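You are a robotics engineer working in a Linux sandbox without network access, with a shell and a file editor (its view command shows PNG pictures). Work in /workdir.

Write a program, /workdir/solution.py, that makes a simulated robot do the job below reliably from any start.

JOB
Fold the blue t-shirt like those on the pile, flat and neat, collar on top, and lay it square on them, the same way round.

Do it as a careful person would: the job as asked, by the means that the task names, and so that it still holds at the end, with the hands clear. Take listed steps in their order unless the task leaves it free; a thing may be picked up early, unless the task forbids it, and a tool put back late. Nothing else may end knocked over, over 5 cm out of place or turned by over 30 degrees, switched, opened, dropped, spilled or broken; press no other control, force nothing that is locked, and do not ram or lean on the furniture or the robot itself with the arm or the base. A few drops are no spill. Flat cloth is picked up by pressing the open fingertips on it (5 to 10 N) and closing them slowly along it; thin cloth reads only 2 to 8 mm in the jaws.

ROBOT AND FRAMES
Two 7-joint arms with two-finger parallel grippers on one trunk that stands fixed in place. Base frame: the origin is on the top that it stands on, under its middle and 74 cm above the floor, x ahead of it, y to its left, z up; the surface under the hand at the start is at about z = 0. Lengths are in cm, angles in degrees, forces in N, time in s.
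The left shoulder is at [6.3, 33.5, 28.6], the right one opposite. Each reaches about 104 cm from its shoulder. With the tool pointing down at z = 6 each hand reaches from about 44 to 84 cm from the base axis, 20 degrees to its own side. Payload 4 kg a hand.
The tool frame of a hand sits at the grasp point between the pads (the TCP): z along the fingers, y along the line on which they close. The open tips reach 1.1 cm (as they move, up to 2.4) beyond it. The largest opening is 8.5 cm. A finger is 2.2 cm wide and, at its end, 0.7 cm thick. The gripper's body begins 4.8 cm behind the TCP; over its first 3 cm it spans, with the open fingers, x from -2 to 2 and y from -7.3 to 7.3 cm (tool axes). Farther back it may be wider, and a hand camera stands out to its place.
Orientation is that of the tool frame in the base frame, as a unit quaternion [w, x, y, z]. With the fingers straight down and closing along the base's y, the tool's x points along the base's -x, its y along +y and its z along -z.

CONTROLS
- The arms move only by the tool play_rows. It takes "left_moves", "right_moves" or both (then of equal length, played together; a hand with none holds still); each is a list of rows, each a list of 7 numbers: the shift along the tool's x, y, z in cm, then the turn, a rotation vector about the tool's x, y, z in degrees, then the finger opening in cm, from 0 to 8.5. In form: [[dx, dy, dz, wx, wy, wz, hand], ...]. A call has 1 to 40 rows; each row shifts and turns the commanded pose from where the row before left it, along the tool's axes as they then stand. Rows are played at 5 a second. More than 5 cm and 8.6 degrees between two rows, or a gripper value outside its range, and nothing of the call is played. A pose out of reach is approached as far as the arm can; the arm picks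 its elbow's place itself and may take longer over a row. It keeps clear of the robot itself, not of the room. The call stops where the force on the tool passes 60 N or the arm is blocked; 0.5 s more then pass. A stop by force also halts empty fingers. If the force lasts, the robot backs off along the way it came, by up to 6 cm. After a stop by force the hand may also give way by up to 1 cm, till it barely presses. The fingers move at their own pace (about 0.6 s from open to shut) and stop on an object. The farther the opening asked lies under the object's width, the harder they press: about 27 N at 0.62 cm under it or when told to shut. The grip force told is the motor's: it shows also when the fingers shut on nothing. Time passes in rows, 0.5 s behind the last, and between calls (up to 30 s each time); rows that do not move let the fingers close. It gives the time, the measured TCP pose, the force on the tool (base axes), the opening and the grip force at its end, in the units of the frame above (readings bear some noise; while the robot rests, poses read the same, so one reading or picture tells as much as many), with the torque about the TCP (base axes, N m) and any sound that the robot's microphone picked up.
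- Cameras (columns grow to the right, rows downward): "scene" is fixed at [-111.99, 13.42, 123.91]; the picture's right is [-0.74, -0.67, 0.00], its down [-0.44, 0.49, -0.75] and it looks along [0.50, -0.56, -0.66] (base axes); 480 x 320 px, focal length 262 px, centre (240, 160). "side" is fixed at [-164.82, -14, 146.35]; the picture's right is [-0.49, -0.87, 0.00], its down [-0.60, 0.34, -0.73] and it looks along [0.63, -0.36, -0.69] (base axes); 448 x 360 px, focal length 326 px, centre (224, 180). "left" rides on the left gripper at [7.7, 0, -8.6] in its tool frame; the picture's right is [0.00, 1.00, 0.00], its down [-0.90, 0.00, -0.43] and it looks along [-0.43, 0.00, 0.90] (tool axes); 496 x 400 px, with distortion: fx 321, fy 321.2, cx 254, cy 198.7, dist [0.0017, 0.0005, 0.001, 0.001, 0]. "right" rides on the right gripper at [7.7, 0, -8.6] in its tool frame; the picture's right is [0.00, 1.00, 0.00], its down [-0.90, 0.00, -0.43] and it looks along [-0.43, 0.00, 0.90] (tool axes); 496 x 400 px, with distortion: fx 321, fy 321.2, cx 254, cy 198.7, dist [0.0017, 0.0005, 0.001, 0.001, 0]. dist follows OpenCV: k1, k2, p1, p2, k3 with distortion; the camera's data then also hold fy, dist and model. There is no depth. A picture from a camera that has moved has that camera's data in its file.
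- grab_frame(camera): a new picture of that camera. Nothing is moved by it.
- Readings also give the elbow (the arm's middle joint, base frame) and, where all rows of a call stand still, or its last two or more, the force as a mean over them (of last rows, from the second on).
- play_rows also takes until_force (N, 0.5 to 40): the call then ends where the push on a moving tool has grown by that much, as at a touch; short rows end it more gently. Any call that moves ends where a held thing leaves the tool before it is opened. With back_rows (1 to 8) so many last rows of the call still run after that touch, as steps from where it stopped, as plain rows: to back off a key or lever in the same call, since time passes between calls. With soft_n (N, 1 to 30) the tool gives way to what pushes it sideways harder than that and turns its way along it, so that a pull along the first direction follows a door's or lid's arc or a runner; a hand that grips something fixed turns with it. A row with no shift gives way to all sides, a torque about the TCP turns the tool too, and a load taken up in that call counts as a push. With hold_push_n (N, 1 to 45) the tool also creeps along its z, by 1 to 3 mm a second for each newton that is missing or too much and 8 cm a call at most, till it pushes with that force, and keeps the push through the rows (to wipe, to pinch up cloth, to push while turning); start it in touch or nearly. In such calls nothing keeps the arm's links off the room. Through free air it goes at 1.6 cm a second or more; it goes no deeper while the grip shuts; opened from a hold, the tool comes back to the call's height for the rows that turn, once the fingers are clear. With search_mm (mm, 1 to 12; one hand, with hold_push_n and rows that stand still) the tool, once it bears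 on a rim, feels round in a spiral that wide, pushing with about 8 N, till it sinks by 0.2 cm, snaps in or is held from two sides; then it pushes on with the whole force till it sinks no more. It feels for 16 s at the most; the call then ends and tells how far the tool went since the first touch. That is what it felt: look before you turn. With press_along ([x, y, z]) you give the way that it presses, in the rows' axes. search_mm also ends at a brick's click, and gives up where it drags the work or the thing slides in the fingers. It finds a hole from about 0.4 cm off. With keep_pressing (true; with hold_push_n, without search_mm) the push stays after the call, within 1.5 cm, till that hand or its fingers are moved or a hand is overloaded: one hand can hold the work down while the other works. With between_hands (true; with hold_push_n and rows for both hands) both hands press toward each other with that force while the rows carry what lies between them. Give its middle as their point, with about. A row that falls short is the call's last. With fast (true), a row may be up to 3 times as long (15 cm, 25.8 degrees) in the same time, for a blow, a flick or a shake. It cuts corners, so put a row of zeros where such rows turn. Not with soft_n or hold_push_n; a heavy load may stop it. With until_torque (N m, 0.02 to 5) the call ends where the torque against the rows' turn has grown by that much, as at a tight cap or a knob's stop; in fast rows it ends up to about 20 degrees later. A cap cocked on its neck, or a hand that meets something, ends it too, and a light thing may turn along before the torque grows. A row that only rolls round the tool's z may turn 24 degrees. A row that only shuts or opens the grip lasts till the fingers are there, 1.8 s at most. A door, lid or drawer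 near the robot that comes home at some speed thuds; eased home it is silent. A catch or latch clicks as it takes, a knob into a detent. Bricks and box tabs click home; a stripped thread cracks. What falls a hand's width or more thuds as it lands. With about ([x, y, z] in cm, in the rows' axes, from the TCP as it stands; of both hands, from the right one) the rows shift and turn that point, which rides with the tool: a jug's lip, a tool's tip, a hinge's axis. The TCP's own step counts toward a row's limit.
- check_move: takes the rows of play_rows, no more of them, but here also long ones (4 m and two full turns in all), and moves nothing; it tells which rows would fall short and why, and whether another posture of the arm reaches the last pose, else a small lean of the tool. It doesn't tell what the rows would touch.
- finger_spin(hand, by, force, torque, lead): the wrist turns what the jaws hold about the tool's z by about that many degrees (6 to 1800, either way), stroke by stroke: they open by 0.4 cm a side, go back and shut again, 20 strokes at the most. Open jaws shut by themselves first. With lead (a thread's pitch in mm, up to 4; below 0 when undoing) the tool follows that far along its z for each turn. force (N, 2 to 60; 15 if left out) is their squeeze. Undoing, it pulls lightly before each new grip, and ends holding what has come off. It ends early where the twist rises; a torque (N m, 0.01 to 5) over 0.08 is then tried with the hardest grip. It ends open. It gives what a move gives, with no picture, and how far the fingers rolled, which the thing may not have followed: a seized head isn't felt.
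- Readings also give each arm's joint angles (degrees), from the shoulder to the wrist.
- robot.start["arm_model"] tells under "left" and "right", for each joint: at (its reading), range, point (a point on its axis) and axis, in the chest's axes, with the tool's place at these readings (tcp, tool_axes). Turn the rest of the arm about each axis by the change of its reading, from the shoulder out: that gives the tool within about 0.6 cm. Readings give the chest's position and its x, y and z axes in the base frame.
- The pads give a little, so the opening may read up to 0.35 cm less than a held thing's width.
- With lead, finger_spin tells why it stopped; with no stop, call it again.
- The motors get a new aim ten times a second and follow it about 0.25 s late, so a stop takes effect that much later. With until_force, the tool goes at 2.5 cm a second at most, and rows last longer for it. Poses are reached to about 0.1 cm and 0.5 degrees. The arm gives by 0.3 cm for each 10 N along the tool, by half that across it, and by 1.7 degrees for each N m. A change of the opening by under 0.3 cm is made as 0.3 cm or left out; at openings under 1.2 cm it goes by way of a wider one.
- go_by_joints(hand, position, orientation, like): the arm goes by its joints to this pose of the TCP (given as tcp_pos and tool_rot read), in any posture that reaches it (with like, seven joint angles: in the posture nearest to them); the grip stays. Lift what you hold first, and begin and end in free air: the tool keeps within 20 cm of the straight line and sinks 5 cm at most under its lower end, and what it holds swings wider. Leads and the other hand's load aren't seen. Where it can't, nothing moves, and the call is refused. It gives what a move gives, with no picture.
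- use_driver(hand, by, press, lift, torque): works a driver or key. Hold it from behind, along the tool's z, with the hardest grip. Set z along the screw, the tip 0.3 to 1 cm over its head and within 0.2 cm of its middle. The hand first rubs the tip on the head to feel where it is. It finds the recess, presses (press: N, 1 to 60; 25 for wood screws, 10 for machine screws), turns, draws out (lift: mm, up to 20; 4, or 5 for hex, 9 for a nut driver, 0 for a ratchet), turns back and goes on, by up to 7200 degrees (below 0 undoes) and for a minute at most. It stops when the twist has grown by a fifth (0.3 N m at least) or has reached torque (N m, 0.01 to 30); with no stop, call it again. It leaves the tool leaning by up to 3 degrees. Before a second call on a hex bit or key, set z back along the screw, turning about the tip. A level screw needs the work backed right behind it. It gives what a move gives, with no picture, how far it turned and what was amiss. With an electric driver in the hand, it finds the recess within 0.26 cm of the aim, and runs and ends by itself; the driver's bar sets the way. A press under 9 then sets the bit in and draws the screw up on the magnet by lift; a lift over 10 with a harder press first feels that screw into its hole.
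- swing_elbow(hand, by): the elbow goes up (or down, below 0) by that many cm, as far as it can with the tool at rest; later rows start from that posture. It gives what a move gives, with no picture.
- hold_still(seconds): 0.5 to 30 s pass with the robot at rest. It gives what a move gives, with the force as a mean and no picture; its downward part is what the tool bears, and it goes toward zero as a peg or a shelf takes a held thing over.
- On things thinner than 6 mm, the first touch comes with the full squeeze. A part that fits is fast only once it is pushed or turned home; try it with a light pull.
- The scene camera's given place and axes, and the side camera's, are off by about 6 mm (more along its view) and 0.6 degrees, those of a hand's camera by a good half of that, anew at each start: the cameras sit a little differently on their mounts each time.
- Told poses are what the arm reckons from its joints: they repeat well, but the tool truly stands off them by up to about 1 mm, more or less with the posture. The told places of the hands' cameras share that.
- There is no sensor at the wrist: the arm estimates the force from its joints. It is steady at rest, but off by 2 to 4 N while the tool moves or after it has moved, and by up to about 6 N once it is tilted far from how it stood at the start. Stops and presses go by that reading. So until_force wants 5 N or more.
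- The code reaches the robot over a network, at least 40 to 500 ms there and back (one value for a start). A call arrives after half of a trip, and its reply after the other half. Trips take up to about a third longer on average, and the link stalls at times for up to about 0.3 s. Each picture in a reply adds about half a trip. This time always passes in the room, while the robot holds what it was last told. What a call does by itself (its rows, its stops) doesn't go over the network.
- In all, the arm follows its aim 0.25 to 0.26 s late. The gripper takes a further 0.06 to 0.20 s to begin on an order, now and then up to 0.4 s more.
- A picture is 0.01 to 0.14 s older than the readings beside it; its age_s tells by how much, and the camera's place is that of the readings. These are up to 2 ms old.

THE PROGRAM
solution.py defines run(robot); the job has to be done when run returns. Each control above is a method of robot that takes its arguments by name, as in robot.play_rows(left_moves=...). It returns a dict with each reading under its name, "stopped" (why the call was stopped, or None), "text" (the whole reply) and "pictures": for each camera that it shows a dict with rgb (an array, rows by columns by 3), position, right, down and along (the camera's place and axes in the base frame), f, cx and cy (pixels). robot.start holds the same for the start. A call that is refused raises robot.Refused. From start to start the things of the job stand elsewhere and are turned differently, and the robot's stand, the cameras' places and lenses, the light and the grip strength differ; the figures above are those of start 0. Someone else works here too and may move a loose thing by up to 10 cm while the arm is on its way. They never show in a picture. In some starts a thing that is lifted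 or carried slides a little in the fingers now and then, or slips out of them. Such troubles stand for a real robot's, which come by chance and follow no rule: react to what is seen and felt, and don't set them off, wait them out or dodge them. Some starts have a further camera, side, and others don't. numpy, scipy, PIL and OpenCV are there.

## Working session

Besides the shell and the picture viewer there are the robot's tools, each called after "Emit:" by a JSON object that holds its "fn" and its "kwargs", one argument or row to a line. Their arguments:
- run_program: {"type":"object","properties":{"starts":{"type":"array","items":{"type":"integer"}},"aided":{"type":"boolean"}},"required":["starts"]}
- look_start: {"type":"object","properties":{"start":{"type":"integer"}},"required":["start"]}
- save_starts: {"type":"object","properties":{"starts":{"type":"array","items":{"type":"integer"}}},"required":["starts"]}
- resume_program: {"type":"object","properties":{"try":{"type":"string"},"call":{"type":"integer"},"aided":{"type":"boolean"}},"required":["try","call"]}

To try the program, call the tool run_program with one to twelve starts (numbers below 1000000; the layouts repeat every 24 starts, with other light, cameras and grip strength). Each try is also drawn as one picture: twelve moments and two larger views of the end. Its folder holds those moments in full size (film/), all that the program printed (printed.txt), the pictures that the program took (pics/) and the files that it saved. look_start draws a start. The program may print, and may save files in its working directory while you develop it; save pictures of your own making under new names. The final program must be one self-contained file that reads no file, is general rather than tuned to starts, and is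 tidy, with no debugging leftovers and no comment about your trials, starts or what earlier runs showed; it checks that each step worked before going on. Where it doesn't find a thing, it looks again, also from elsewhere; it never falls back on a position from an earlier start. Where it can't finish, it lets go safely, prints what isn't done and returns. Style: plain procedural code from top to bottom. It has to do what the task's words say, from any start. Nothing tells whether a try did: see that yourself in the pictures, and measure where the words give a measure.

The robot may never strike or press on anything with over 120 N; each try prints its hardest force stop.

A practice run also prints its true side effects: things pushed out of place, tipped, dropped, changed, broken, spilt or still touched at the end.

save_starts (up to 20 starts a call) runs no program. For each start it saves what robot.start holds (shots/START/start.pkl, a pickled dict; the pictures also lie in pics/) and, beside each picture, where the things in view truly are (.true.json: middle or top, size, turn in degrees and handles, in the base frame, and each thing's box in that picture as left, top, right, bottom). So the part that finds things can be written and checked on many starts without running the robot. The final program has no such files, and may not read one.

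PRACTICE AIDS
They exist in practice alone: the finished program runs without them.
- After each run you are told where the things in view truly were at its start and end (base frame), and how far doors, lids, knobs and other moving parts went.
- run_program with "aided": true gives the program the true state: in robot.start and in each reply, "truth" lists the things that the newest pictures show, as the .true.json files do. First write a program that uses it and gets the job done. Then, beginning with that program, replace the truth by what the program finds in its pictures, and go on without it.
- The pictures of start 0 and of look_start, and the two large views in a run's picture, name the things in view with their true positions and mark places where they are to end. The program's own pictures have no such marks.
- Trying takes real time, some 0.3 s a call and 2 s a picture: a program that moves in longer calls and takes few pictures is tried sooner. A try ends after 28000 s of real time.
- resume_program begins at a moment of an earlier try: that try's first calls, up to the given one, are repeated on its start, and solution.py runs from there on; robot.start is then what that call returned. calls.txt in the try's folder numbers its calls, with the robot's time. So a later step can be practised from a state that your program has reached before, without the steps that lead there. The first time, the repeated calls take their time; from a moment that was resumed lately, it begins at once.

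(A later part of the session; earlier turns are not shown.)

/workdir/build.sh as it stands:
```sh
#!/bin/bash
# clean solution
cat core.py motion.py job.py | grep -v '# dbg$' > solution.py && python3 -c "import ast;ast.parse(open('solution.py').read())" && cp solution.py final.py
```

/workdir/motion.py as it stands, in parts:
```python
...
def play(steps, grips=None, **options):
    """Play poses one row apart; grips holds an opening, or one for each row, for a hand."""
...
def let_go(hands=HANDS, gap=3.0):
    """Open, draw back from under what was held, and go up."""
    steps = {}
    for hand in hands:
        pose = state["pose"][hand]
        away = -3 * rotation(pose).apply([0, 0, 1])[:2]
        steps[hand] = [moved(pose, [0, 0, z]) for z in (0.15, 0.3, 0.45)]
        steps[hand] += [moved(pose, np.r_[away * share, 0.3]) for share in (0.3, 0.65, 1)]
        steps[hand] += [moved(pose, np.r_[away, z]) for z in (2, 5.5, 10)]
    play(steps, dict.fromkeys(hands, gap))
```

```bash
cd /workdir && cat job.py
```

```text
# ---------------------------------------------------------------- the job

def look(targets, height=52.0):
    """Bring hand cameras over points of the table and take their pictures."""
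    goals = dict(state["pose"])
    for hand, xy in targets.items():
        waits = other(hand) in targets and goals[other(hand)] is state["pose"][other(hand)]
        goals[hand] = view_pose(hand, xy, height, None, None if waits else goals[other(hand)])
    go({hand: goals[hand] for hand in targets}, 8.5)
    return [picture(hand) for hand in targets]


def locate_wall():
    """Find the wall in the hands' pictures, raising their view till it shows."""
    cams = [prepared(hand, state["reply"]) for hand in HANDS]
    for shift, lean in ((0, 0), (8, 0), (6, 20), (0, 20)):
        if shift or lean:
            travel({hand: [state["pose"][hand] + [-shift, 0, shift, lean, 0, 0]] for hand in HANDS})
            cams += [picture(hand) for hand in HANDS]
        state["wall"] = find_wall(cams)
        if state["wall"]:
            return cams
    raise Trouble("the wall behind the table was not found")


def pile_in(cams, near, half, top):
    """The folded shirt that lies nearest to a place in these pictures, if one shows whole."""
    view = top_view(cams, near, half, top - 0.8)
    shapes = [folded_shape(view, *found) for found in find_prints(view)]
    return min(filter(None, shapes), key=lambda shape: np.linalg.norm(shape["sun"] - near), default=None)


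def on_pile(xy, margin):
    pile = state["pile"]
    offset = np.abs(local(pile["frame"], xy) - [0, pile["length"] / 2])
    return (offset < np.array([pile["width"], pile["length"]]) / 2 + margin).all(-1)


def above(xy, height):
    """The point so high over the table or, where that lies, over the pile."""
    return np.r_[xy, height + state["top"] * on_pile(xy, 1.0)]


def unfolded_cloth(view):
    """The pieces of blue cloth that lie on the table apart from the pile."""
    out = from_wall(view["xy"])
    return blobs(view["blue"] & ~on_pile(view["xy"], 2.0) & (out > 0) & (out < TABLE_DEPTH), 60)


def feel_height(xy):
    """Touch what lies at a point with the right hand's fingertips and tell its height."""
    touch = level_pose("right", np.r_[xy, 12], [state["pose"]["right"][5]])
    go({"right": touch}, 0.0)
    play(steps_through({"right": [moved(touch, [0, 0, -11.5])]}, 0.5), until_force=6)
    felt, height = state["reply"]["stopped"], state["pose"]["right"][2] - touch_height(touch)
    travel({"right": [touch]})
    if not felt:
        raise Trouble("the pile's top was not felt")
    return height


def locate_pile(cams):
    """Search along the table for the pile, measure it from above and feel its height."""
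    for left, right in ((-35, -75), (-10, -50), (15, -100)):
        cams += look({"left": spot(left, 36), "right": spot(right, 44)})
        found = find_prints(top_view(cams, spot(-45, 35), 85, 3.0))
        for frame, cloth in sorted(found, key=lambda item: item[1].sum()):
            close = look({"right": frame[0]}, 54.0)
            state["pile"] = pile_in(close, frame[0], 35, 3.0)
            if state["pile"]:
                anchor(place(state["pile"]["frame"], 0, state["pile"]["length"] / 2))  # dbg
                state["top"] = feel_height(state["pile"]["sun"])
                state["pile"] = pile_in(close, frame[0], 35, state["top"]) or state["pile"]
                show("pile", state["pile"], state["top"])  # dbg
                return cams + close
    raise Trouble("the pile was not found")


def corners_in(cams, near, half):
    """The square corners of the unfolded shirt that show around a place."""
    view = top_view(cams, near, half, 0.2)
    return [corner for cloth in unfolded_cloth(view) for corner in square_corners(*outline(view, cloth))]


def locate_hem(cams, known):
    """The hem's two corners: for the left hand the one on the right, and the other way round."""
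    view = top_view(cams, spot(-30, 35), 85, 2.0)
    pieces = unfolded_cloth(view)
    near = view["xy"][pieces[0]].mean(0) if pieces else spot(0, 35)
    for along, out, height in ((0, 3, 54), (-10, 8, 48), (10, 8, 48), (0, -8, 54)):
        cam = look({"left": near + spot(along, out) - spot(0, 0)}, height)
        corners = corners_in(cam, near, 45) + known
        show("corners", [(c["tip"], c["flaw"]) for c in corners])  # dbg
        pairs = [(a, b) for a in corners for b in corners if 24 < along_wall(b["tip"] - a["tip"])
                 and np.linalg.norm(b["tip"] - a["tip"]) < 52]
        if pairs:
            return dict(zip(HANDS, min(pairs, key=lambda pair: pair[0]["flaw"] + pair[1]["flaw"])))
    raise Trouble("the hem's corners were not found")


def holds(hand):
    """Whether a shut hand has cloth between its pads."""
    return 0.1 < state["opening"][hand] < 1.8


def inside(corner):
    return corner["tip"] + 2.8 * (corner["back"] + corner["ahead"])


def corner_grasp(hand, corner, beside):
    """A grasp just inside a corner, from which the wrist can turn half way round."""
    return level_pose(hand, np.r_[inside(corner), 0], np.arange(-120, 400, 10), beside, 100.0)


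def close_look(hand, corner, first):
    """Look at a corner again from close by and give the grasp for it.

    The second corner may have been dragged along while the first one was drawn aside,
    and one that the fingers have had may be too rumpled to show as a corner.
    """
    beside = state["pose"][other(hand)]
    grasp = corner_grasp(hand, corner, beside)
    go({hand: view_pose(hand, inside(corner), 26.0, [grasp[5]], beside)}, 8.5)
    alike = [seen for seen in corners_in([picture(hand)], corner["tip"], 25) if seen["back"] @ corner["back"] > 0.4]
    seen = min(alike, key=lambda seen: np.linalg.norm(seen["tip"] - corner["tip"]), default=None)
    shift = seen["tip"] - corner["tip"] if seen else np.full(2, np.inf)
    show("corner", shift.round(1).tolist())  # dbg
    if np.linalg.norm(shift) < 3:
        corner["tip"] = seen["tip"]
        grasp = moved(grasp, np.r_[shift, 0])
    elif np.linalg.norm(shift) < 15 and not first:
        corner.update(seen)
        grasp = corner_grasp(hand, corner, beside)
        go({hand: moved(grasp, [0, 0, 9])}, 4.0)
    elif first and "handled" not in corner:
        raise Slipped("the hem's corner is no longer there")
    return grasp


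def take_corner(hand, corner, grasps):
    """Pinch a corner, once more if too little of it is caught, and add that grasp to the others."""
    for gap, least in ((4.0, 0.18), (4.5, 0.0), (5.0, 0.0)):
        grasp = close_look(hand, corner, not grasps)
        if V.force == 2 and grasps and not state.get("forced"): state["forced"] = 1; grasp = moved(grasp, np.r_[-6 * (corner["back"] + corner["ahead"]), 0])  # dbg
        if V.force == 5 and not state.get("forced"): state["forced"] = 1; grasp = moved(grasp, np.r_[-6 * (corner["back"] + corner["ahead"]), 0])  # dbg
        pinch({hand: grasp}, gap)
        if holds(hand) and state["opening"][hand] > least:
            grasps[hand] = grasp
            return
        let_go([hand])
        corner["handled"] = True
    raise Slipped("the hem's corner was not caught")


def draw_off_mast(corner):
    """Drag a corner away from the mast, by a pinch well inside it, and tell where it then lies."""
    inward = unit(corner["back"] + corner["ahead"])
    grasp = level_pose("left", np.r_[corner["tip"] + 11 * inward, 0], np.arange(-120, 400, 10), state["pose"]["right"])
    go({"left": moved(grasp, [0, 0, 9])}, 4.0)
    pinch({"left": grasp})
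    travel({"left": [moved(state["pose"]["left"], np.r_[10 * inward, 0.5])]}, None, 2.0)
    let_go(["left"])
    return dict(corner, tip=corner["tip"] + 11.3 * inward, flaw=3.0)


def make_room(grasp, corner):
    """Draw the left hand's corner aside, round the other corner, till the right hand can get at that."""
    arm, waits = grasp[:2] - corner["tip"], []
    wanted = moved(corner_grasp("right", corner, None), [0, 0, 10])
    for turn in range(15, 91, 15):
        tip = np.r_[corner["tip"] + 0.85 * np.linalg.norm(arm) * direction(heading(arm) + turn), 11 + turn / 10]
        poses, costs = loose(tip, grasp, turn, LEVEL)
        waits.append((poses, costs))
        costs = costs + strain("left", poses, wanted, 3.0)
        if costs.min() < 3:
            break
    show("wait", turn)  # dbg
    waits[-1] = poses, costs
    travel(plan({"left": [(moved(state["pose"]["left"], [0, 0, 4])[None], 0.0)] + waits}))


def put_back(grasps):
    """After a slip, lay what is still held where it was taken."""
    holding = [hand for hand in grasps if holds(hand)]
    for hand in holding:
        if np.linalg.norm((grasps[hand] - state["pose"][hand])[:3]) > 20:
            go({hand: moved(grasps[hand], [0, 0, 12])})
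        travel({hand: [moved(grasps[hand], [0, 0, 1])]}, None, 3.0)
    let_go(grasps)


def spread_shirt(cams, wanted):
    """Take the hem's corners crosswise and spread the shirt out by them."""
    centre, known = lay_place(wanted), []
    show("centre", centre - along_wall(state["pile"]["sun"]))  # dbg
    for _ in range(5):
        go({"right": view_pose("right", state["pile"]["sun"] - 8 * left_of(state["wall"][0]), 54.0)})
        hem, grasps = locate_hem(cams, known), {}
        if np.linalg.norm(hem["right"]["tip"]) < 11:
            known = [draw_off_mast(hem["right"])]
            continue
        try:
            take_corner("left", hem["left"], grasps)
            make_room(grasps["left"], hem["right"])
            take_corner("right", hem["right"], grasps)
            spread_out(grasps, centre)
            return spot(centre, 24)
        except Slipped:
            held = {hand: grasp for hand, grasp in grasps.items() if holds(hand)}
            if len(held) == 1:
                step_aside(other(*held))
            if held:
                put_back(held)
            known = [dict(hem[hand], flaw=3.0, handled=True) for hand in held]
    raise Trouble("the hem could not be held")


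def lay_place(wanted):
    """How near to the wanted place along the wall the shirt can be spread out and folded, clear of the robot."""
    def cost(along):
        clash = sum(max(0.0, 29 - abs(along_wall(foot) - along)) ** 2
                    for foot in (np.zeros(2), *SHOULDER.values()) if from_wall(foot) < 54)
        for hand, x in (("left", 21.5), ("right", -21.5)):
            upright = np.r_[0, 0, 0, 0, 0, heading(spot(along + x, 47) - SHOULDER[hand][:2]) + 180]
            for out, height, weight in ((49, 3, 3.0), (3, 72, 0.0), (11, 61, 0.0)):
                poses, leaning = loose(spot(along + x, out, height), upright, 0, LEVEL)
                clash += (strain(hand, poses) + weight * leaning).min()
        clash += ridge_pair(spot(along + 20, 41, 0), spot(along - 20, 41, 0))[1]
        clash += ridge_pair(spot(along + 14, 15, 0), spot(along + 14, 38, 0))[1]
        return clash + 0.3 * max(0.0, wanted - along) ** 2 + 0.03 * along

    return min(wanted + np.arange(-20, 14, 1.0), key=cost)


def spread_out(grasps, centre):
    """Turn the shirt round by its hem, hang it out and lay it on its back, with its collar to the wall."""
    left, right = tips()
    bearing = heading(state["wall"][0]) + wrap(heading(left - right) - heading(state["wall"][0]))
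    stations = [(left + 4 * UP, right + 10 * UP, LEVEL)]
    for share in np.arange(1, 7) / 6:
        middle = spot(centre - 2.5, 22) + (1 - share) ** 2 * ((left + right)[:2] / 2 - spot(centre - 2.5, 22))
        half = (15 + 5.5 * share) * direction(bearing + share * (heading(left_of(state["wall"][0])) - bearing))
        height = 14 + 44 * share
        stations.append((np.r_[middle + half, height], np.r_[middle - half, height], LEVEL))

    def level(out, height, along=centre):
        return above(spot(along + HALF_SPAN, out), height), above(spot(along - HALF_SPAN, out), height), LEVEL

    carry(grasps, stations + [level(13, LAY_WAY[0][1], centre - 2.5)], 5.0, loose)
    wait(0.6)
    film()  # dbg
    carry(grasps, [level(*point) for point in LAY_WAY], 3.5, loose)
    let_go(gap=8.5)     # a corner that is twisted round a finger comes off as it opens wide


def step_aside(hand):
    """Take a hand up and out of the other one's way."""
    first = along_wall(state["pile"]["frame"][0])
    tip = spot(first - 8, 36, 42) if hand == "right" else spot(first + 50, 20, 36)
    go({hand: level_pose(hand, tip, state["pose"][hand][5] + np.arange(-90, 91, 15))}, 8.5)


def overview(near, z, height):
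    """Look down on a place with the hand on its side."""
    hand = "left" if along_wall(near - state["pile"]["frame"][0]) > 20 else "right"
    yaws = heading(state["wall"][0]) + np.array([-180, 180] if hand == "right" else [-180, 0, 180, 360])
    step_aside(other(hand))
    go({hand: view_pose(hand, near, height, yaws, state["pose"][other(hand)])}, 8.5)
    return top_view([picture(hand)], near, 45, z)


def side_edge(rim, side, top, bottom):
    """How far to one side the shirt reaches between two heights; a safe guess where that does not show."""
    x = side * rim[(side * rim[:, 0] > 7) & (rim[:, 1] > top) & (rim[:, 1] < bottom), 0]
    if len(x) < 5 or x.max() > HALF_BODY + 5:
        return HALF_BODY - 2
    return min(np.median(x[x > x.max() - 2.5]), HALF_BODY + 0.7)


def end_edge(rim):
    """How far the shirt reaches below its collar."""
    ys = rim[(np.abs(rim[:, 0]) < 10) & (rim[:, 1] > 25), 1]
    if len(ys) < 5:
        raise Trouble("the shirt's lower edge was not seen")
    return np.median(ys)


def take_fold(grasps, gap):
    """Pinch a ridge of the cloth with both hands."""
    go({hand: moved(grasps[hand], [0, 0, 9]) for hand in HANDS}, gap)
    pinch(grasps, gap)
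    if not all(map(holds, HANDS)):
        raise Slipped("the cloth was not caught")


def work_shift():
    """How far the pile has to go to the left and toward the wall for both hands to reach all over it."""
    collar = state["pile"]["frame"][0]
    for back in (0.0, from_wall(collar) - 11):
        out = from_wall(collar) - back + 10 - from_wall(SHOULDER["left"])
        limit = along_wall(SHOULDER["left"]) - np.sqrt(REACH ** 2 - out ** 2)
        left = max(0.0, limit - (along_wall(collar) - HALF_FOLDED - 0.7))
        if left < PILE_PLAY or along_wall(SHOULDER["right"]) - along_wall(collar) - left > 34:
            break
    return left, back


def swung_clear(frame, corner, edge):
    """A shirt's frame with the fold end swung left: clear of an edge on its right, as far as the mast allows."""
    short = edge + HALF_BODY + 1.5 - along_wall(place(frame, 0, corner[1]))
    for shift in np.arange(np.clip(short, 0, 6.5), 0, -0.5):
        down = direction(heading(frame[1]) - np.degrees(0.8 * shift / (corner[1] - 3)))
        swung = place(frame, 0.2 * shift, 3) - 3 * down, down
        if np.linalg.norm(place(swung, *corner)) > 8.3:
            show("swung", short, shift)  # dbg
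            return swung
    return frame


def fold_hem_under(near, edge):
    """Lift the shirt by a line across its waist and lay it down again with the lower half beneath."""
    for attempt in range(3):
        waist = state["pile"]["length"] + 1.1 - PLEAT * bool(attempt)
        frame, rim = see_shirt(near, False)
        left, right = (side_edge(rim, side, waist - 7, waist) - 2.8 for side in (1, -1))
        show("open", frame, left, right, collar_tips(rim))  # dbg
        laid = swung_clear(frame, (left + 0.6, waist - 0.5), edge)

        def level(axes, y, height, lean=0, wider=0.6):
            return (*[above(place(axes, x, y), height) for x in (left + wider, -right - wider)], -lean * axes[1])

        grasps = ridge_pair(*level(frame, waist, 0, 0, 0)[:2])[0]
        try:
            take_fold(grasps, WAIST_GAP + 0.5 * attempt)
            carry(grasps, [level(frame, waist - 1.5, 4, 0, 0), level(frame, waist - 12.5, 17),
                           level(frame, 8.5, 29.5), level(laid, 5, 32.5)])
        except Slipped:
            put_back(grasps)
            continue
        film()  # dbg
        carry(grasps, [level(laid, 5, 30.5), level(laid, waist - 14.5, 16),
                       level(laid, waist - 3.5, 5, 20), level(laid, waist - 0.5, 1, 30)], 3.5)
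        let_go()
        return place(laid, 0, COLLAR_TO_SUN)
    raise Trouble("the shirt's waist could not be held")


def push_pile(goal, x, y):
    """Push the pile by its foot, along its own x or y, till that side is where the goal frame has it."""
    pile = state["pile"]
    size = np.array([pile["width"], pile["length"]]) / 2
    side = [0, size[1]] - np.array([x, y]) * (size + 1.8)
    start, stop = place(pile["frame"], *(side - 2.5 * np.array([x, y]))), place(goal, *side)
    way = place(goal, x, y) - goal[0]
    stop = start + way * ((stop - start) @ way)
    poses, costs = ridge_poses("right", np.r_[start, 0], way)
    leans = poses[:, 3:5] @ way
    poses[:, :3] += 1.25 * rotation(poses).apply([0, 0, 1]) + np.outer(0.5 + np.abs(np.sin(np.radians(leans))), UP)
    costs += 0.01 * (leans - 25 * (x < 0 or y > 0)) ** 2 + 0.05 * over(-10 - leans)     # the wrist stays off the pile
    for shift in (13 * UP, np.r_[stop - start, 0], np.r_[stop - start, 13]):
        costs += strain("right", moved(poses, shift), state["pose"]["left"])
    first = poses[costs.argmin()]
    last = moved(first, np.r_[stop - start, 0])
    go({"right": moved(first, [0, 0, 13])}, 8.5)
    travel({"right": [moved(first, 3 * UP)]})
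    travel({"right": [first, last]}, None, 1.5)
    play(steps_through({"right": [moved(last, np.r_[-3.5 * way, 0.3])]}, 1.5), until_force=30)
    travel({"right": [moved(last, np.r_[-3.5 * way, 13])]})
    pile["frame"] = pile["frame"][0] + way * ((goal[0] - pile["frame"][0]) @ way), goal[1]


def see_print(near, z, folded=True):
    """The frame at the sun nearest to a place, square to the fold below it, and the cloth's rim in it."""
    for out, height in ((0, 56), (6, 50), (-6, 60)):
        view = overview(near - out * state["wall"][0], z, height)
        prints = sorted(find_prints(view), key=lambda found: np.linalg.norm(found[0][0] - near))
        if prints and np.linalg.norm(prints[0][0][0] - near) < 16:
            break
    else:
        raise Trouble("the print of a shirt was not found where it should lie")
    frame, (rim, real) = prints[0][0], outline(view, prints[0][1])
    if frame[1] @ state["wall"][0] > -0.9:
        raise Trouble("a shirt does not lie with its collar to the wall")
    for _ in range(2 * folded):
        x, y = local(frame, rim[real]).T
        end = edge_line(*[axis[(np.abs(x) < 10) & (y > 9) & (y < 25)] for axis in (x, y)])
        frame = frame[0], direction(heading(frame[1]) + np.degrees(np.arctan(end[1] if end else 0)))
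    return frame, local(frame, rim[real])


def see_shirt(near, folded=True):
    """The frame at the collar of the shirt on the table, and its rim in that frame."""
    frame, rim = see_print(near, 0.6, folded)
    return (place(frame, 0, -COLLAR_TO_SUN), frame[1]), rim + [0, COLLAR_TO_SUN]


def see_pile():
    """Find the pile again by the print on its top."""
    pile = state["pile"]
    frame = see_print(place(pile["frame"], *pile["sun_at"]), pile["print_height"])[0]
    down = direction(heading(frame[1]) - pile["print_turn"])
    pile["frame"] = place((frame[0], down), *-pile["sun_at"]), down
    show("pile", pile["frame"])  # dbg


def move_pile(goal):
    """Slide the pile to a frame, nearer to the wall only while it is not to the left, and look that it got there."""
    for _ in range(3):
        x, y = local(state["pile"]["frame"], goal[0])
        pushes = [push for push, far in (((np.sign(x), 0), x), ((0, np.sign(y)), y)) if abs(far) > PILE_PLAY]
        if not pushes:
            return
        step_aside("left")
        for push in pushes[::-1] if y < 0 else pushes:
            push_pile(goal, *push)
        see_pile()
    if np.linalg.norm(state["pile"]["frame"][0] - goal[0]) > 4:
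        raise Trouble("the pile did not slide to its place")


def collar_tips(rim):
    """The point midway between the collar's two tips, if they show."""
    x, y = rim.T
    left, right = (rim[np.argmin(y + 99 * ((side * x < 3) | (side * x > 11)))] for side in (1, -1))
    return (left + right) / 2 if 12 < left[0] - right[0] < 17 and max(abs(left[1]), abs(right[1])) < 3 else None


def pat_down(pats, gap):
    """Press the shirt on the pile flat, spot by spot, with the open fingertips."""
    pile, top = state["pile"], state["top"]
    spots = [place(pile["frame"], x, y) for x, y in pats]
    yaws, size = grid(heading(pile["frame"][1]) + np.arange(-450, 451, 180), np.arange(-36, 37, 12))
    poses = np.c_[np.zeros((len(yaws), 3)), (size * direction(yaws)).T, yaws]
    reach = (TIP - 0.0175 * gap ** 2) * rotation(poses).apply([0, 0, 1])
    reach[:, 2] -= np.abs(np.sin(np.radians(size)))
    choices = [(moved(poses, np.r_[xy, top + 0.7]) - np.c_[reach, 0 * reach], 0.003 * size ** 2) for xy in spots]
    lows = plan({"right": choices})["right"]
    go({"right": moved(lows[0], [0, 0, 9])}, gap)
    travel({"right": [moved(low, [0, 0, z]) for low in lows for z in (6, 1.5, 0, 0.1, 6)]}, None, 7.0)


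def over_pile(rows, x, height, lean=0, lead=0, lower=0):
    """A station over the pile for hands at two heights of the shirt; the right hand may lead to the right."""
    frame, z = state["pile"]["frame"], state["top"] + height
    return (place(frame, x, rows[0] + lower, z), place(frame, x - lead, rows[1] + lower - 0.012 * lead ** 2, z),
            -lean * left_of(frame[1]))


def roll_way(rows, gathered, sideways):
    """Stations from which the hanging shirt's right side lands on the pile, and the rest is turned over it.

    The hand at the thick, stiff end leads; the sideways share tells how far the shirt comes in across the pile.
    """
    hang, radius = HALF_BODY + HALF_FOLDED - gathered, 2 * HALF_FOLDED - gathered
    land, lower = HALF_BODY - 2 * HALF_FOLDED - 1, 0.4 + 0.9 * sideways
    return [over_pile(rows, land + 14, hang + 14 * sideways, 0, 0, lower),
            over_pile(rows, land + 4, hang + 5, 0, 1.5, lower),
            over_pile(rows, land, hang, 0, 3.0, lower),
            over_pile(rows, -HALF_FOLDED - 0.7, radius, 0, 5.8, lower),
            over_pile(rows, -HALF_FOLDED, radius - 1, -10, 5.8, lower),
            over_pile(rows, 0.3 * radius - HALF_FOLDED, 0.8 * radius - 1, -20, 2.9, -1.3),
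            over_pile(rows, 0.85 * radius - HALF_FOLDED, 0.25 * radius + 0.5, -25, 0, -0.4),
            over_pile(rows, radius - HALF_FOLDED + 0.5, 1.8, -25)]


def roll_onto_pile(near):
    """Lift the shirt by its left fold line and lay it on the pile, first one side under it and then the other."""
    pile = state["pile"]
    for attempt in range(3):
        frame, rim = see_shirt(near)
        length, collar = end_edge(rim), collar_tips(rim)
        show("shirt", frame, length, None if collar is None else collar.round(1).tolist())  # dbg
        if not -6 < length - pile["length"] < 3:
            raise Trouble("the hem did not fold under")
        hem = 2 * length - SHIRT_LENGTH
        rows = np.array([np.clip(hem + 1.2, 10, 11.5), length - 3.5])
        pleat = PLEAT * bool(attempt)
        line, gathered = HALF_FOLDED - pleat, SIDE_GAP / 2 - 0.5 + pleat
        askew = 0.0 if collar is None else 0.6 * np.clip(collar[0], -2, 2)
        grasps = ridge_pair(place(frame, line + askew, rows[0], 0), place(frame, line, rows[1], 0))[0]
        sideways = np.clip(abs(local(pile["frame"], frame[0])[1]) / 18, 0.4, 1)
        way = roll_way(rows + (pile["length"] - length) / 2 - 1.2, gathered, sideways)
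        clear = state["top"] + HALF_BODY + HALF_FOLDED - gathered + 6
        lift = [(place(frame, x, rows[0], z), place(frame, x, rows[1], z), LEVEL)
                for x, z in ((HALF_FOLDED - 1, 4), (2, 20), (-8, clear))]
        try:
            take_fold(grasps, SIDE_GAP)
            if min(state["opening"].values()) < 0.5 and not attempt:
                raise Slipped("the layers beneath were not caught")
            carry(grasps, lift + way[:1], 3.5)
        except Slipped:
            put_back(grasps)
            continue
        wait(0.6)
        film()  # dbg
        carry(grasps, way[1:], 3.0)
        let_go()
        return
    raise Trouble("the shirt's side could not be held")


def check_stack():
    """Measure the shirt on the pile; from now on its print tells where the pile is."""
    pile = state["pile"]
    height = state["top"] + 1.5
    frame, rim = see_print(place(pile["frame"], *pile["sun_at"]), height)
    pile.update(sun_at=local(pile["frame"], frame[0]), print_height=height,
                print_turn=wrap(heading(frame[1]) - heading(pile["frame"][1])))
    rim = local(pile["frame"], np.array([place(frame, *point) for point in rim]))
    outside = np.abs(rim - [0, pile["length"] / 2]) - np.array([pile["width"], pile["length"]]) / 2
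    show("end", pile["frame"])  # dbg
    show("stack", pile["sun_at"].round(1).tolist(), pile["print_turn"], outside.max(0).round(1).tolist())  # dbg
    return outside.max() < 3.2 and abs(pile["sun_at"][0]) < 2.5 and abs(pile["print_turn"]) < 8


def put_down():
    """Lower what the hands still hold to the table and let go of it."""
    if any(map(holds, HANDS)):
        lows = [spot(along_wall(tip), np.clip(from_wall(tip), 18, 40), min(tip[2], 12)) for tip in tips()]
        try:
            carry(dict(state["pose"]), [(*lows, LEVEL)], 4.0, loose)
        except Trouble:
            print("The shirt could not be lowered all the way.")
    let_go()


def fold_onto_pile():
    """The job's steps in their order."""
    cams = locate_pile(locate_wall())
    truth_table(state["robot"])  # dbg
    pile = state["pile"]
    pile.update(sun_at=local(pile["frame"], pile["sun"]), print_height=state["top"] - 0.8, print_turn=0.0)
    left, back = work_shift()
    show("shift", left, back)  # dbg
    work = place(pile["frame"], left, -back), pile["frame"][1]
    edge = along_wall(place(work, pile["width"] / 2 + 0.8, 8))
    near = fold_hem_under(spread_shirt(cams, edge + 26), edge if left > PILE_PLAY else -np.inf)
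    see_pile()
    state["home"] = pile["frame"]
    move_pile((work[0], pile["frame"][1]))
    roll_onto_pile(near)
    film()  # dbg
    step_aside("left")
    pat_down(BODY_PATS, 4.0)
    pat_down(END_PATS, 2.0)
    neat = check_stack()
    film()  # dbg
    move_pile(state["home"])
    show("end", pile["frame"])  # dbg
    film("scene", "right")  # dbg
    if not neat:
        print("The shirt is on the pile, but not square on it.")


@guarded  # dbg
def run(robot):
    """Do the job; where that fails, let go, put the pile back and say what is not done."""
    pick_variant(robot)  # dbg
    state.update(robot=robot, pose={}, opening={}, white={}, grip={hand: 8.5 for hand in HANDS}, home=None)
    note(robot.start)
    try:
        fold_onto_pile()
    except (Trouble, robot.Refused) as trouble:
        builtins.print("EXC", repr(trouble)); print(traceback.format_exc())  # dbg
        print("The job is not done:", trouble)
        try:
            put_down()
            if state["home"]:
                move_pile(state["home"])
        except (Trouble, robot.Refused) as trouble:
            print("Things could not be put back:", trouble)
```

```bash
cd /workdir && python3 - <<'E'
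s=open('motion.py').read()
old='''    play(steps, dict.fromkeys(hands, gap))'''
new='''    try:
        play(steps, dict.fromkeys(hands, gap))
    except FellShort:
        pass    # the fingers are open, and the next move starts from wherever the hands got to'''
assert s.count(old)==1
open('motion.py','w').write(s.replace(old,new))
E
./build.sh && cp solution.py sol_076.py && cp motion.py motion_076.py && awk 'length>120' solution.py; grep -c dbg solution.py; ls -d */ | tail -20; ls runs 2>/dev/null | tail -5; find . -maxdepth 3 -name '*63002*' | head
```

```text
0
pics/
runs/
shots/
start0/
v/
075_start63007
075_start63008
075_start63009
075_start63010
075_start63011
./runs/075_start63002
```

```bash
cd /workdir && cat runs/075_start63002/printed.txt; tail -30 runs/075_start63002/calls.txt | cut -c1-260; ls runs/075_start63002 runs/075_start63002/film
```

```text
The job is not done: a place is out of the arms' reach
Things could not be put back: a place is out of the arms' reach
37 88.4 s hold_still
38 93.3 s play_rows
39 98.5 s play_rows
40 101.2 s play_rows
41 103.2 s play_rows
42 105.9 s play_rows
43 106.1 s grab_frame
44 107.3 s play_rows
45 109.6 s swing_elbow
46 113.4 s play_rows
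47 115.5 s play_rows
48 119.2 s play_rows
49 121.4 s play_rows
50 122.8 s play_rows
51 124.3 s play_rows
52 127.5 s play_rows
53 127.7 s grab_frame
54 130.0 s play_rows
55 132.3 s play_rows
56 132.5 s grab_frame
57 135.6 s go_by_joints
58 140.8 s play_rows
59 142.1 s swing_elbow
60 145.5 s play_rows
61 146.6 s hold_still
62 153.8 s play_rows
63 155.0 s hold_still
64 164.1 s play_rows
65 170.3 s play_rows
66 171.9 s play_rows
runs/075_start63002:
calls.txt
film
film.png
pics
printed.txt
solution.py

runs/075_start63002/film:
00_0s.png
01_12s.png
02_23s.png
03_36s.png
04_48s.png
05_68s.png
06_87s.png
07_99s.png
08_113s.png
09_130s.png
10_154s.png
11_172s.png
```

Emit:
{"fn": "run_program", "kwargs": {
  "starts": [63002,63012,63013,63014,63015,63016,63017,63018,63019,63020,63021,63022]
}}

```text
start 63002: the program ran to its end; ended at 230 s after 86 calls; force stops 0; side effects: none; picture: runs/076_start63002/film.png
truly, at the start (base frame, cm): blue t-shirt middle [38.8, -23.8, 3.3], its own corners (two of the hem, then the upper outer ends) [[45.1, -44.6, 0.2], [18.3, -19.2, 0.2], [41.3, -11.0, 0.1], [48.4, -21.0, 0.1]], the middle of its top edge [41.8, -21.6, 7.3], 25% lying open; folded blue t-shirt middle [55.9, -61.8, 2.9], turned -46.0 degrees; folded blue t-shirt middle [56.9, -60.5, 0.9], turned -49.0 degrees
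truly, at the end (base frame, cm): blue t-shirt middle [53.6, -63.6, 5.0], its own corners (two of the hem, then the upper outer ends) [[56.2, -51.7, 5.5], [62.7, -59.0, 4.5], [54.9, -56.9, 4.0], [60.3, -61.8, 4.9]], the middle of its top edge [65.2, -48.9, 4.1], 29% lying open; folded blue t-shirt middle [54.9, -62.4, 2.9], turned -44.0 degrees; folded blue t-shirt middle [56.0, -60.7, 0.9], turned -46.0 degrees

start 63012: the program ran to its end; ended at 239 s after 92 calls; force stops 0; side effects: none; picture: runs/076_start63012/film.png
truly, at the start (base frame, cm): blue t-shirt middle [32.8, -20.7, 3.3], its own corners (two of the hem, then the upper outer ends) [[39.4, -41.4, 0.2], [12.3, -16.4, 0.2], [35.1, -7.8, 0.1], [42.4, -17.7, 0.1]], the middle of its top edge [35.8, -18.4, 7.3], 25% lying open; folded blue t-shirt middle [53.4, -58.2, 2.9], turned -44.0 degrees; folded blue t-shirt middle [54.3, -56.6, 0.9], turned -46.0 degrees
truly, at the end (base frame, cm): blue t-shirt middle [50.1, -62.2, 5.1], its own corners (two of the hem, then the upper outer ends) [[57.2, -67.1, 5.8], [46.2, -55.9, 4.2], [49.9, -51.9, 4.0], [58.7, -56.3, 4.4]], the middle of its top edge [63.6, -47.6, 4.1], 29% lying open; folded blue t-shirt middle [52.8, -58.7, 2.9], turned -44.0 degrees; folded blue t-shirt middle [53.7, -57.1, 0.9], turned -45.0 degrees
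The shirt is on the pile, but not square on it.

start 63013: the program ran to its end; ended at 227 s after 81 calls; force stops 0; side effects: none; picture: runs/076_start63013/film.png
truly, at the start (base frame, cm): blue t-shirt middle [33.7, -20.2, 3.3], its own corners (two of the hem, then the upper outer ends) [[38.4, -41.5, 0.2], [13.6, -14.1, 0.2], [37.1, -7.6, 0.1], [43.5, -18.2, 0.1]], the middle of its top edge [36.9, -18.2, 7.3], 25% lying open; folded blue t-shirt middle [57.5, -53.9, 2.9], turned -45.0 degrees; folded blue t-shirt middle [58.5, -52.5, 0.9], turned -48.0 degrees
truly, at the end (base frame, cm): blue t-shirt middle [56.3, -55.3, 4.9], its own corners (two of the hem, then the upper outer ends) [[62.1, -44.2, 4.5], [66.2, -49.4, 4.3], [57.4, -48.2, 4.0], [64.8, -53.3, 4.9]], the middle of its top edge [69.7, -41.7, 4.1], 30% lying open; folded blue t-shirt middle [56.7, -54.3, 2.9], turned -45.0 degrees; folded blue t-shirt middle [58.0, -53.0, 0.9], turned -46.0 degrees

start 63014: the program ran to its end; ended at 228 s after 84 calls; force stops 0; side effects: none; picture: runs/076_start63014/film.png
truly, at the start (base frame, cm): blue t-shirt middle [33.4, -23.3, 3.3], its own corners (two of the hem, then the upper outer ends) [[38.6, -44.4, 0.2], [13.1, -17.7, 0.2], [36.5, -10.6, 0.1], [43.1, -20.9, 0.1]], the middle of its top edge [36.5, -21.2, 7.3], 25% lying open; folded blue t-shirt middle [54.2, -57.0, 2.9], turned -46.0 degrees; folded blue t-shirt middle [55.2, -55.6, 0.9], turned -48.0 degrees
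truly, at the end (base frame, cm): blue t-shirt middle [52.8, -58.7, 4.9], its own corners (two of the hem, then the upper outer ends) [[58.7, -45.0, 4.2], [60.2, -52.4, 4.6], [52.4, -52.1, 4.0], [58.7, -57.4, 5.2]], the middle of its top edge [66.8, -45.6, 4.1], 30% lying open; folded blue t-shirt middle [53.4, -57.6, 2.9], turned -46.0 degrees; folded blue t-shirt middle [54.5, -56.1, 0.9], turned -47.0 degrees

start 63015: the program ran to its end; ended at 248 s after 93 calls; force stops 0; side effects: none; picture: runs/076_start63015/film.png
truly, at the start (base frame, cm): blue t-shirt middle [30.3, -16.8, 3.3], its own corners (two of the hem, then the upper outer ends) [[21.8, -36.8, 0.2], [17.6, -0.1, 0.2], [40.5, -8.6, 0.1], [39.5, -20.8, 0.1]], the middle of its top edge [34.1, -17.0, 7.3], 25% lying open; folded blue t-shirt middle [23.4, -59.0, 2.9], turned -88.0 degrees; folded blue t-shirt middle [25.0, -58.3, 0.9], turned -90.0 degrees
truly, at the end (base frame, cm): blue t-shirt middle [22.7, -59.4, 4.9], its own corners (two of the hem, then the upper outer ends) [[34.3, -53.5, 5.2], [34.4, -62.4, 4.2], [27.4, -54.4, 4.0], [28.5, -61.5, 4.9]], the middle of its top edge [41.2, -58.5, 4.1], 30% lying open; folded blue t-shirt middle [23.5, -58.3, 2.9], turned -88.0 degrees; folded blue t-shirt middle [24.8, -57.5, 0.9], turned -89.0 degrees

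start 63016: the program ran to its end; ended at 235 s after 80 calls; force stops 0; side effects: none; picture: runs/076_start63016/film.png
truly, at the start (base frame, cm): blue t-shirt middle [33.8, -20.1, 3.3], its own corners (two of the hem, then the upper outer ends) [[37.7, -41.5, 0.2], [14.0, -13.2, 0.2], [37.8, -7.6, 0.1], [43.7, -18.4, 0.1]], the middle of its top edge [37.1, -18.2, 7.3], 25% lying open; folded blue t-shirt middle [59.1, -51.7, 2.9], turned -47.0 degrees; folded blue t-shirt middle [60.2, -50.5, 0.9], turned -49.0 degrees
truly, at the end (base frame, cm): blue t-shirt middle [57.6, -52.7, 4.8], its own corners (two of the hem, then the upper outer ends) [[63.6, -40.1, 4.1], [66.2, -46.5, 4.4], [59.0, -45.5, 4.0], [63.8, -51.4, 4.9]], the middle of its top edge [70.7, -38.8, 4.1], 31% lying open; folded blue t-shirt middle [58.3, -52.0, 2.9], turned -47.0 degrees; folded blue t-shirt middle [59.8, -50.9, 0.9], turned -48.0 degrees

start 63017: the program ran to its end; ended at 235 s after 90 calls; force stops 0; side effects: none; picture: runs/076_start63017/film.png
truly, at the start (base frame, cm): blue t-shirt middle [26.2, -13.7, 3.3], its own corners (two of the hem, then the upper outer ends) [[17.3, -33.6, 0.2], [13.6, 3.1, 0.2], [36.4, -5.6, 0.1], [35.3, -17.9, 0.1]], the middle of its top edge [29.9, -14.0, 7.3], 25% lying open; folded blue t-shirt middle [18.3, -58.6, 2.9], turned -89.0 degrees; folded blue t-shirt middle [20.0, -58.2, 0.9], turned -92.0 degrees; yellow plug middle [29.2, -91.2, 0.6], turned -90.0 degrees
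truly, at the end (base frame, cm): blue t-shirt middle [16.4, -58.0, 5.0], its own corners (two of the hem, then the upper outer ends) [[30.4, -52.4, 4.1], [28.6, -58.2, 4.1], [22.9, -52.3, 4.0], [20.8, -62.1, 4.9]], the middle of its top edge [33.5, -58.2, 4.1], 28% lying open; folded blue t-shirt middle [17.8, -57.3, 2.9], turned -90.0 degrees; folded blue t-shirt middle [19.4, -56.4, 0.9], turned -91.0 degrees

start 63018: the program ran to its end; ended at 215 s after 79 calls; force stops 0; side effects: none; picture: runs/076_start63018/film.png
truly, at the start (base frame, cm): blue t-shirt middle [33.8, -20.2, 3.3], its own corners (two of the hem, then the upper outer ends) [[39.6, -41.2, 0.2], [13.4, -15.1, 0.2], [36.6, -7.5, 0.1], [43.5, -17.6, 0.1]], the middle of its top edge [36.9, -18.1, 7.3], 25% lying open; folded blue t-shirt middle [54.4, -56.6, 2.9], turned -45.0 degrees; folded blue t-shirt middle [55.3, -55.1, 0.9], turned -48.0 degrees
truly, at the end (base frame, cm): blue t-shirt middle [52.6, -58.5, 5.0], its own corners (two of the hem, then the upper outer ends) [[57.8, -45.8, 5.2], [60.5, -51.8, 4.2], [53.8, -51.6, 4.3], [58.1, -53.6, 5.1]], the middle of its top edge [65.1, -45.9, 4.1], 29% lying open; folded blue t-shirt middle [54.0, -57.3, 2.9], turned -45.0 degrees; folded blue t-shirt middle [55.0, -55.5, 0.9], turned -45.0 degrees

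start 63019: the program ran to its end; ended at 230 s after 83 calls; force stops 0; side effects: none; picture: runs/076_start63019/film.png
truly, at the start (base frame, cm): blue t-shirt middle [31.8, -23.2, 3.3], its own corners (two of the hem, then the upper outer ends) [[37.6, -44.2, 0.2], [11.5, -18.0, 0.2], [34.7, -10.5, 0.1], [41.6, -20.6, 0.1]], the middle of its top edge [34.9, -21.1, 7.3], 25% lying open; folded blue t-shirt middle [56.0, -54.7, 2.9], turned -45.0 degrees; folded blue t-shirt middle [56.9, -53.3, 0.9], turned -48.0 degrees
truly, at the end (base frame, cm): blue t-shirt middle [53.6, -55.7, 5.0], its own corners (two of the hem, then the upper outer ends) [[53.2, -42.5, 4.5], [59.8, -47.6, 4.6], [55.1, -49.1, 4.0], [59.4, -53.3, 4.9]], the middle of its top edge [66.2, -42.5, 4.1], 29% lying open; folded blue t-shirt middle [54.6, -54.8, 2.9], turned -44.0 degrees; folded blue t-shirt middle [55.9, -53.4, 0.9], turned -46.0 degrees

start 63020: the program ran to its end; ended at 252 s after 93 calls; force stops 0; side effects: none; picture: runs/076_start63020/film.png
truly, at the start (base frame, cm): blue t-shirt middle [31.1, -18.5, 3.3], its own corners (two of the hem, then the upper outer ends) [[20.0, -37.2, 0.2], [20.6, -0.3, 0.2], [42.3, -11.7, 0.1], [39.7, -23.7, 0.1]], the middle of its top edge [34.8, -19.2, 7.3], 25% lying open; folded blue t-shirt middle [17.3, -59.6, 2.9], turned -89.0 degrees; folded blue t-shirt middle [19.0, -59.1, 0.9], turned -91.0 degrees
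truly, at the end (base frame, cm): blue t-shirt middle [15.5, -57.8, 5.0], its own corners (two of the hem, then the upper outer ends) [[22.8, -50.5, 5.4], [27.0, -61.6, 4.4], [20.9, -53.7, 4.1], [19.0, -60.7, 4.9]], the middle of its top edge [33.5, -55.8, 4.2], 29% lying open; folded blue t-shirt middle [16.9, -58.3, 2.9], turned -89.0 degrees; folded blue t-shirt middle [18.4, -58.6, 0.9], turned -90.0 degrees

start 63021: the program ran to its end; ended at 258 s after 93 calls; force stops 0; side effects: none; picture: runs/076_start63021/film.png
truly, at the start (base frame, cm): blue t-shirt middle [30.2, -16.4, 3.3], its own corners (two of the hem, then the upper outer ends) [[20.9, -36.2, 0.2], [17.9, 0.6, 0.2], [40.6, -8.6, 0.1], [39.2, -20.8, 0.1]], the middle of its top edge [33.9, -16.8, 7.3], 25% lying open; folded blue t-shirt middle [16.7, -58.9, 2.9], turned -89.0 degrees; folded blue t-shirt middle [18.4, -58.4, 0.9], turned -91.0 degrees; yellow plug middle [29.2, -86.0, 0.6], turned -90.0 degrees; yellow plug middle [29.2, -91.2, 0.6], turned -90.0 degrees
truly, at the end (base frame, cm): blue t-shirt middle [13.9, -57.9, 4.9], its own corners (two of the hem, then the upper outer ends) [[28.8, -51.9, 4.1], [25.2, -57.4, 4.1], [18.2, -50.8, 4.0], [18.5, -60.9, 5.1]], the middle of its top edge [32.1, -57.8, 4.1], 29% lying open; folded blue t-shirt middle [15.6, -58.0, 2.9], turned -88.0 degrees; folded blue t-shirt middle [17.1, -57.7, 0.9], turned -89.0 degrees

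start 63022: the program ran to its end; ended at 240 s after 82 calls; force stops 0; side effects: none; picture: runs/076_start63022/film.png
truly, at the start (base frame, cm): blue t-shirt middle [33.7, -20.2, 3.3], its own corners (two of the hem, then the upper outer ends) [[39.1, -41.3, 0.2], [13.4, -14.8, 0.2], [36.7, -7.5, 0.1], [43.4, -17.8, 0.1]], the middle of its top edge [36.8, -18.1, 7.3], 25% lying open; folded blue t-shirt middle [53.4, -58.2, 2.9], turned -44.0 degrees; folded blue t-shirt middle [54.3, -56.6, 0.9], turned -46.0 degrees
truly, at the end (base frame, cm): blue t-shirt middle [52.4, -60.0, 4.9], its own corners (two of the hem, then the upper outer ends) [[58.5, -46.7, 4.1], [60.8, -54.9, 4.5], [53.0, -52.8, 4.0], [59.2, -57.5, 5.5]], the middle of its top edge [64.0, -45.4, 4.1], 31% lying open; folded blue t-shirt middle [52.7, -59.2, 2.9], turned -43.0 degrees; folded blue t-shirt middle [53.5, -57.6, 0.9], turned -44.0 degrees
```

```bash
cd /workdir && tail -3 ends.txt && cat >> ends.txt <<'E'
076 63002 54.9 -62.4 -44
076 63012 52.8 -58.7 -44
076 63013 56.7 -54.3 -45
076 63014 53.4 -57.6 -46
076 63015 23.5 -58.3 -88
076 63016 58.3 -52.0 -47
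076 63017 17.8 -57.3 -90
076 63018 54.0 -57.3 -45
076 63019 54.6 -54.8 -44
076 63020 16.9 -58.3 -89
076 63021 15.6 -58.0 -88
076 63022 52.7 -59.2 -43
E
python3 ze.py 076 6 6; cat ze.py
```

```text
075 63009 57.0 -60.9 -43
075 63010 17.2 -57.9 -91
075 63011 55.9 -55.0 -42
63002 outline beyond the pile: left 0.9 right 0.5 collar -0.1 fold 0.4 | size 30.0 x 37.5
63012 outline beyond the pile: left 0.5 right -1.1 collar -1.1 fold 3.2 | size 28.0 x 39.3
63013 outline beyond the pile: left -0.3 right 1.0 collar 0.6 fold -0.3 | size 29.3 x 37.5
63014 outline beyond the pile: left 0.2 right 0.5 collar 1.1 fold -0.1 | size 29.3 x 38.2
63015 outline beyond the pile: left -0.5 right 2.0 collar 0.7 fold -0.8 | size 30.2 x 37.2
63016 outline beyond the pile: left 0.7 right 0.5 collar 1.1 fold -0.6 | size 29.8 x 37.7
63017 outline beyond the pile: left 0.0 right 0.5 collar -0.4 fold -0.8 | size 29.2 x 36.0
63018 outline beyond the pile: left 0.9 right 0.7 collar -0.6 fold 0.6 | size 30.2 x 37.2
63019 outline beyond the pile: left 1.4 right -0.8 collar -0.1 fold -0.3 | size 29.2 x 36.8
63020 outline beyond the pile: left 1.5 right 0.0 collar 0.1 fold -0.6 | size 30.2 x 36.7
63021 outline beyond the pile: left 1.0 right -0.6 collar -0.8 fold 0.2 | size 29.0 x 36.7
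63022 outline beyond the pile: left 0.2 right 1.4 collar 0.7 fold -1.1 | size 30.2 x 36.8
# ze.py RUN cols scale [starts]: last picture rectified in the true end frame of the pile's top shirt
import sys,glob;from util import *
k=float(sys.argv[3]);ims=[];names=[]
for l in open('ends.txt'):
    run,s,x,y,a=l.split()
    if run!=sys.argv[1] or (len(sys.argv)>4 and s not in sys.argv[4].split(',')): continue
    cam=loadpic(sorted(glob.glob(f'runs/{run}_start{s}/pics/*_right.png'))[-1])
    a=np.radians(float(a)+90);up=np.array([np.cos(a),np.sin(a),0]);lf=np.array([-up[1],up[0],0])
    X,Y=np.meshgrid(np.arange(19,-19,-1/k),np.arange(23,-23,-1/k))
    P=np.array([float(x),float(y),5.0])+X[...,None]*lf+Y[...,None]*up
    uv=proj(cam,P)[0].astype(np.float32)
    im=cv2.remap(np.ascontiguousarray(cam['rgb'][...,::-1]),uv[...,0],uv[...,1],cv2.INTER_CUBIC).astype(np.float32)
    m=(im[...,0]>im[...,2]*1.25+3)
    m=cv2.morphologyEx(m.astype(np.uint8),cv2.MORPH_OPEN,np.ones((3,3)))
    c=max(cv2.findContours(m,cv2.RETR_EXTERNAL,cv2.CHAIN_APPROX_NONE)[0],key=cv2.contourArea)[:,0]
    xs,ys=X[c[:,1],c[:,0]],Y[c[:,1],c[:,0]]
    print(s,'outline beyond the pile: left %.1f right %.1f collar %.1f fold %.1f | size %.1f x %.1f'%(xs.max()-14.3,-xs.min()-14.3,ys.max()-18.6,-ys.min()-18.6,np.ptp(xs),np.ptp(ys)))
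    b=np.median(im[m>0][:,0]);im=np.clip(255*(np.clip(im,0,999)/b*0.72)**1.5,0,255).astype(np.uint8)
    cv2.rectangle(im,(int((19-14.3)*k),int((23-18.6)*k)),(int((19+14.3)*k),int((23+18.6)*k)),(0,200,0));ims.append(im);names.append(s)
cv2.imwrite('v/a.png',mont(ims,int(sys.argv[2]),None,names))
```

View /workdir/v/a.png

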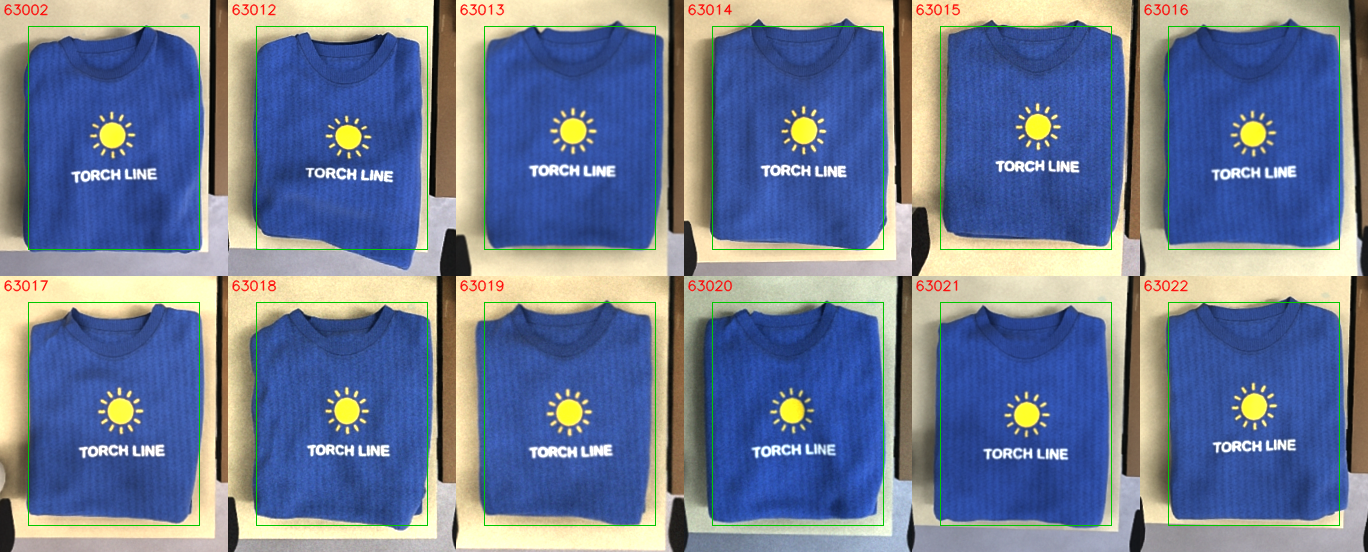

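```bash
cd /workdir && ls runs/076_start63012/pics | grep png; cat runs/076_start63012/calls.txt | tr '\n' ';' | cut -c1-2500
```

```text
000_left.png
000_right.png
000_scene.png
000_side.png
002_left.png
003_right.png
005_right.png
014_left.png
017_left.png
026_right.png
041_left.png
057_right.png
069_right.png
073_left.png
086_left.png
110_right.png
120_right.png
1 2.1 s play_rows;2 2.3 s grab_frame;3 2.5 s grab_frame;4 4.1 s play_rows;5 4.2 s grab_frame;6 6.1 s play_rows;7 10.5 s play_rows;8 11.5 s play_rows;9 17.0 s play_rows;10 18.8 s play_rows;11 18.8 s grab_frame;12 22.9 s play_rows;13 23.0 s grab_frame;14 26.6 s play_rows;15 27.7 s hold_still;16 30.4 s play_rows;17 32.0 s go_by_joints;18 33.2 s play_rows;19 36.4 s play_rows;20 36.5 s grab_frame;21 37.5 s swing_elbow;22 41.1 s play_rows;23 42.2 s hold_still;24 51.5 s play_rows;25 52.7 s hold_still;26 62.9 s play_rows;27 64.5 s play_rows;28 67.0 s play_rows;29 70.6 s play_rows;30 73.9 s play_rows;31 74.0 s grab_frame;32 77.7 s play_rows;33 80.3 s go_by_joints;34 81.7 s swing_elbow;35 85.5 s play_rows;36 86.6 s hold_still;37 90.9 s play_rows;38 95.7 s play_rows;39 98.8 s play_rows;40 100.8 s play_rows;41 104.4 s play_rows;42 104.5 s grab_frame;43 105.6 s play_rows;44 106.9 s swing_elbow;45 109.9 s play_rows;46 111.9 s play_rows;47 115.0 s play_rows;48 117.0 s play_rows;49 118.2 s play_rows;50 120.2 s play_rows;51 122.3 s play_rows;52 122.3 s grab_frame;53 124.8 s play_rows;54 127.2 s play_rows;55 127.3 s grab_frame;56 132.3 s play_rows;57 133.7 s swing_elbow;58 136.7 s play_rows;59 137.8 s hold_still;60 139.1 s play_rows;61 139.9 s play_rows;62 142.4 s play_rows;63 145.4 s play_rows;64 147.4 s play_rows;65 147.5 s grab_frame;66 151.4 s play_rows;67 155.4 s play_rows;68 156.5 s hold_still;69 164.1 s play_rows;70 165.2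 s hold_still;71 173.9 s play_rows;72 176.3 s play_rows;73 178.9 s play_rows;74 181.2 s play_rows;75 184.7 s go_by_joints;76 193.5 s play_rows;77 201.5 s play_rows;78 203.0 s play_rows;79 211.9 s play_rows;80 219.7 s play_rows;81 220.8 s play_rows;82 222.8 s play_rows;83 222.9 s grab_frame;84 224.0 s play_rows;85 227.3 s play_rows;86 228.5 s play_rows;87 231.5 s play_rows;88 233.5 s play_rows;89 234.9 s play_rows;90 236.3 s play_rows;91 239.2 s play_rows;92 239.3 s grab_frame;
```

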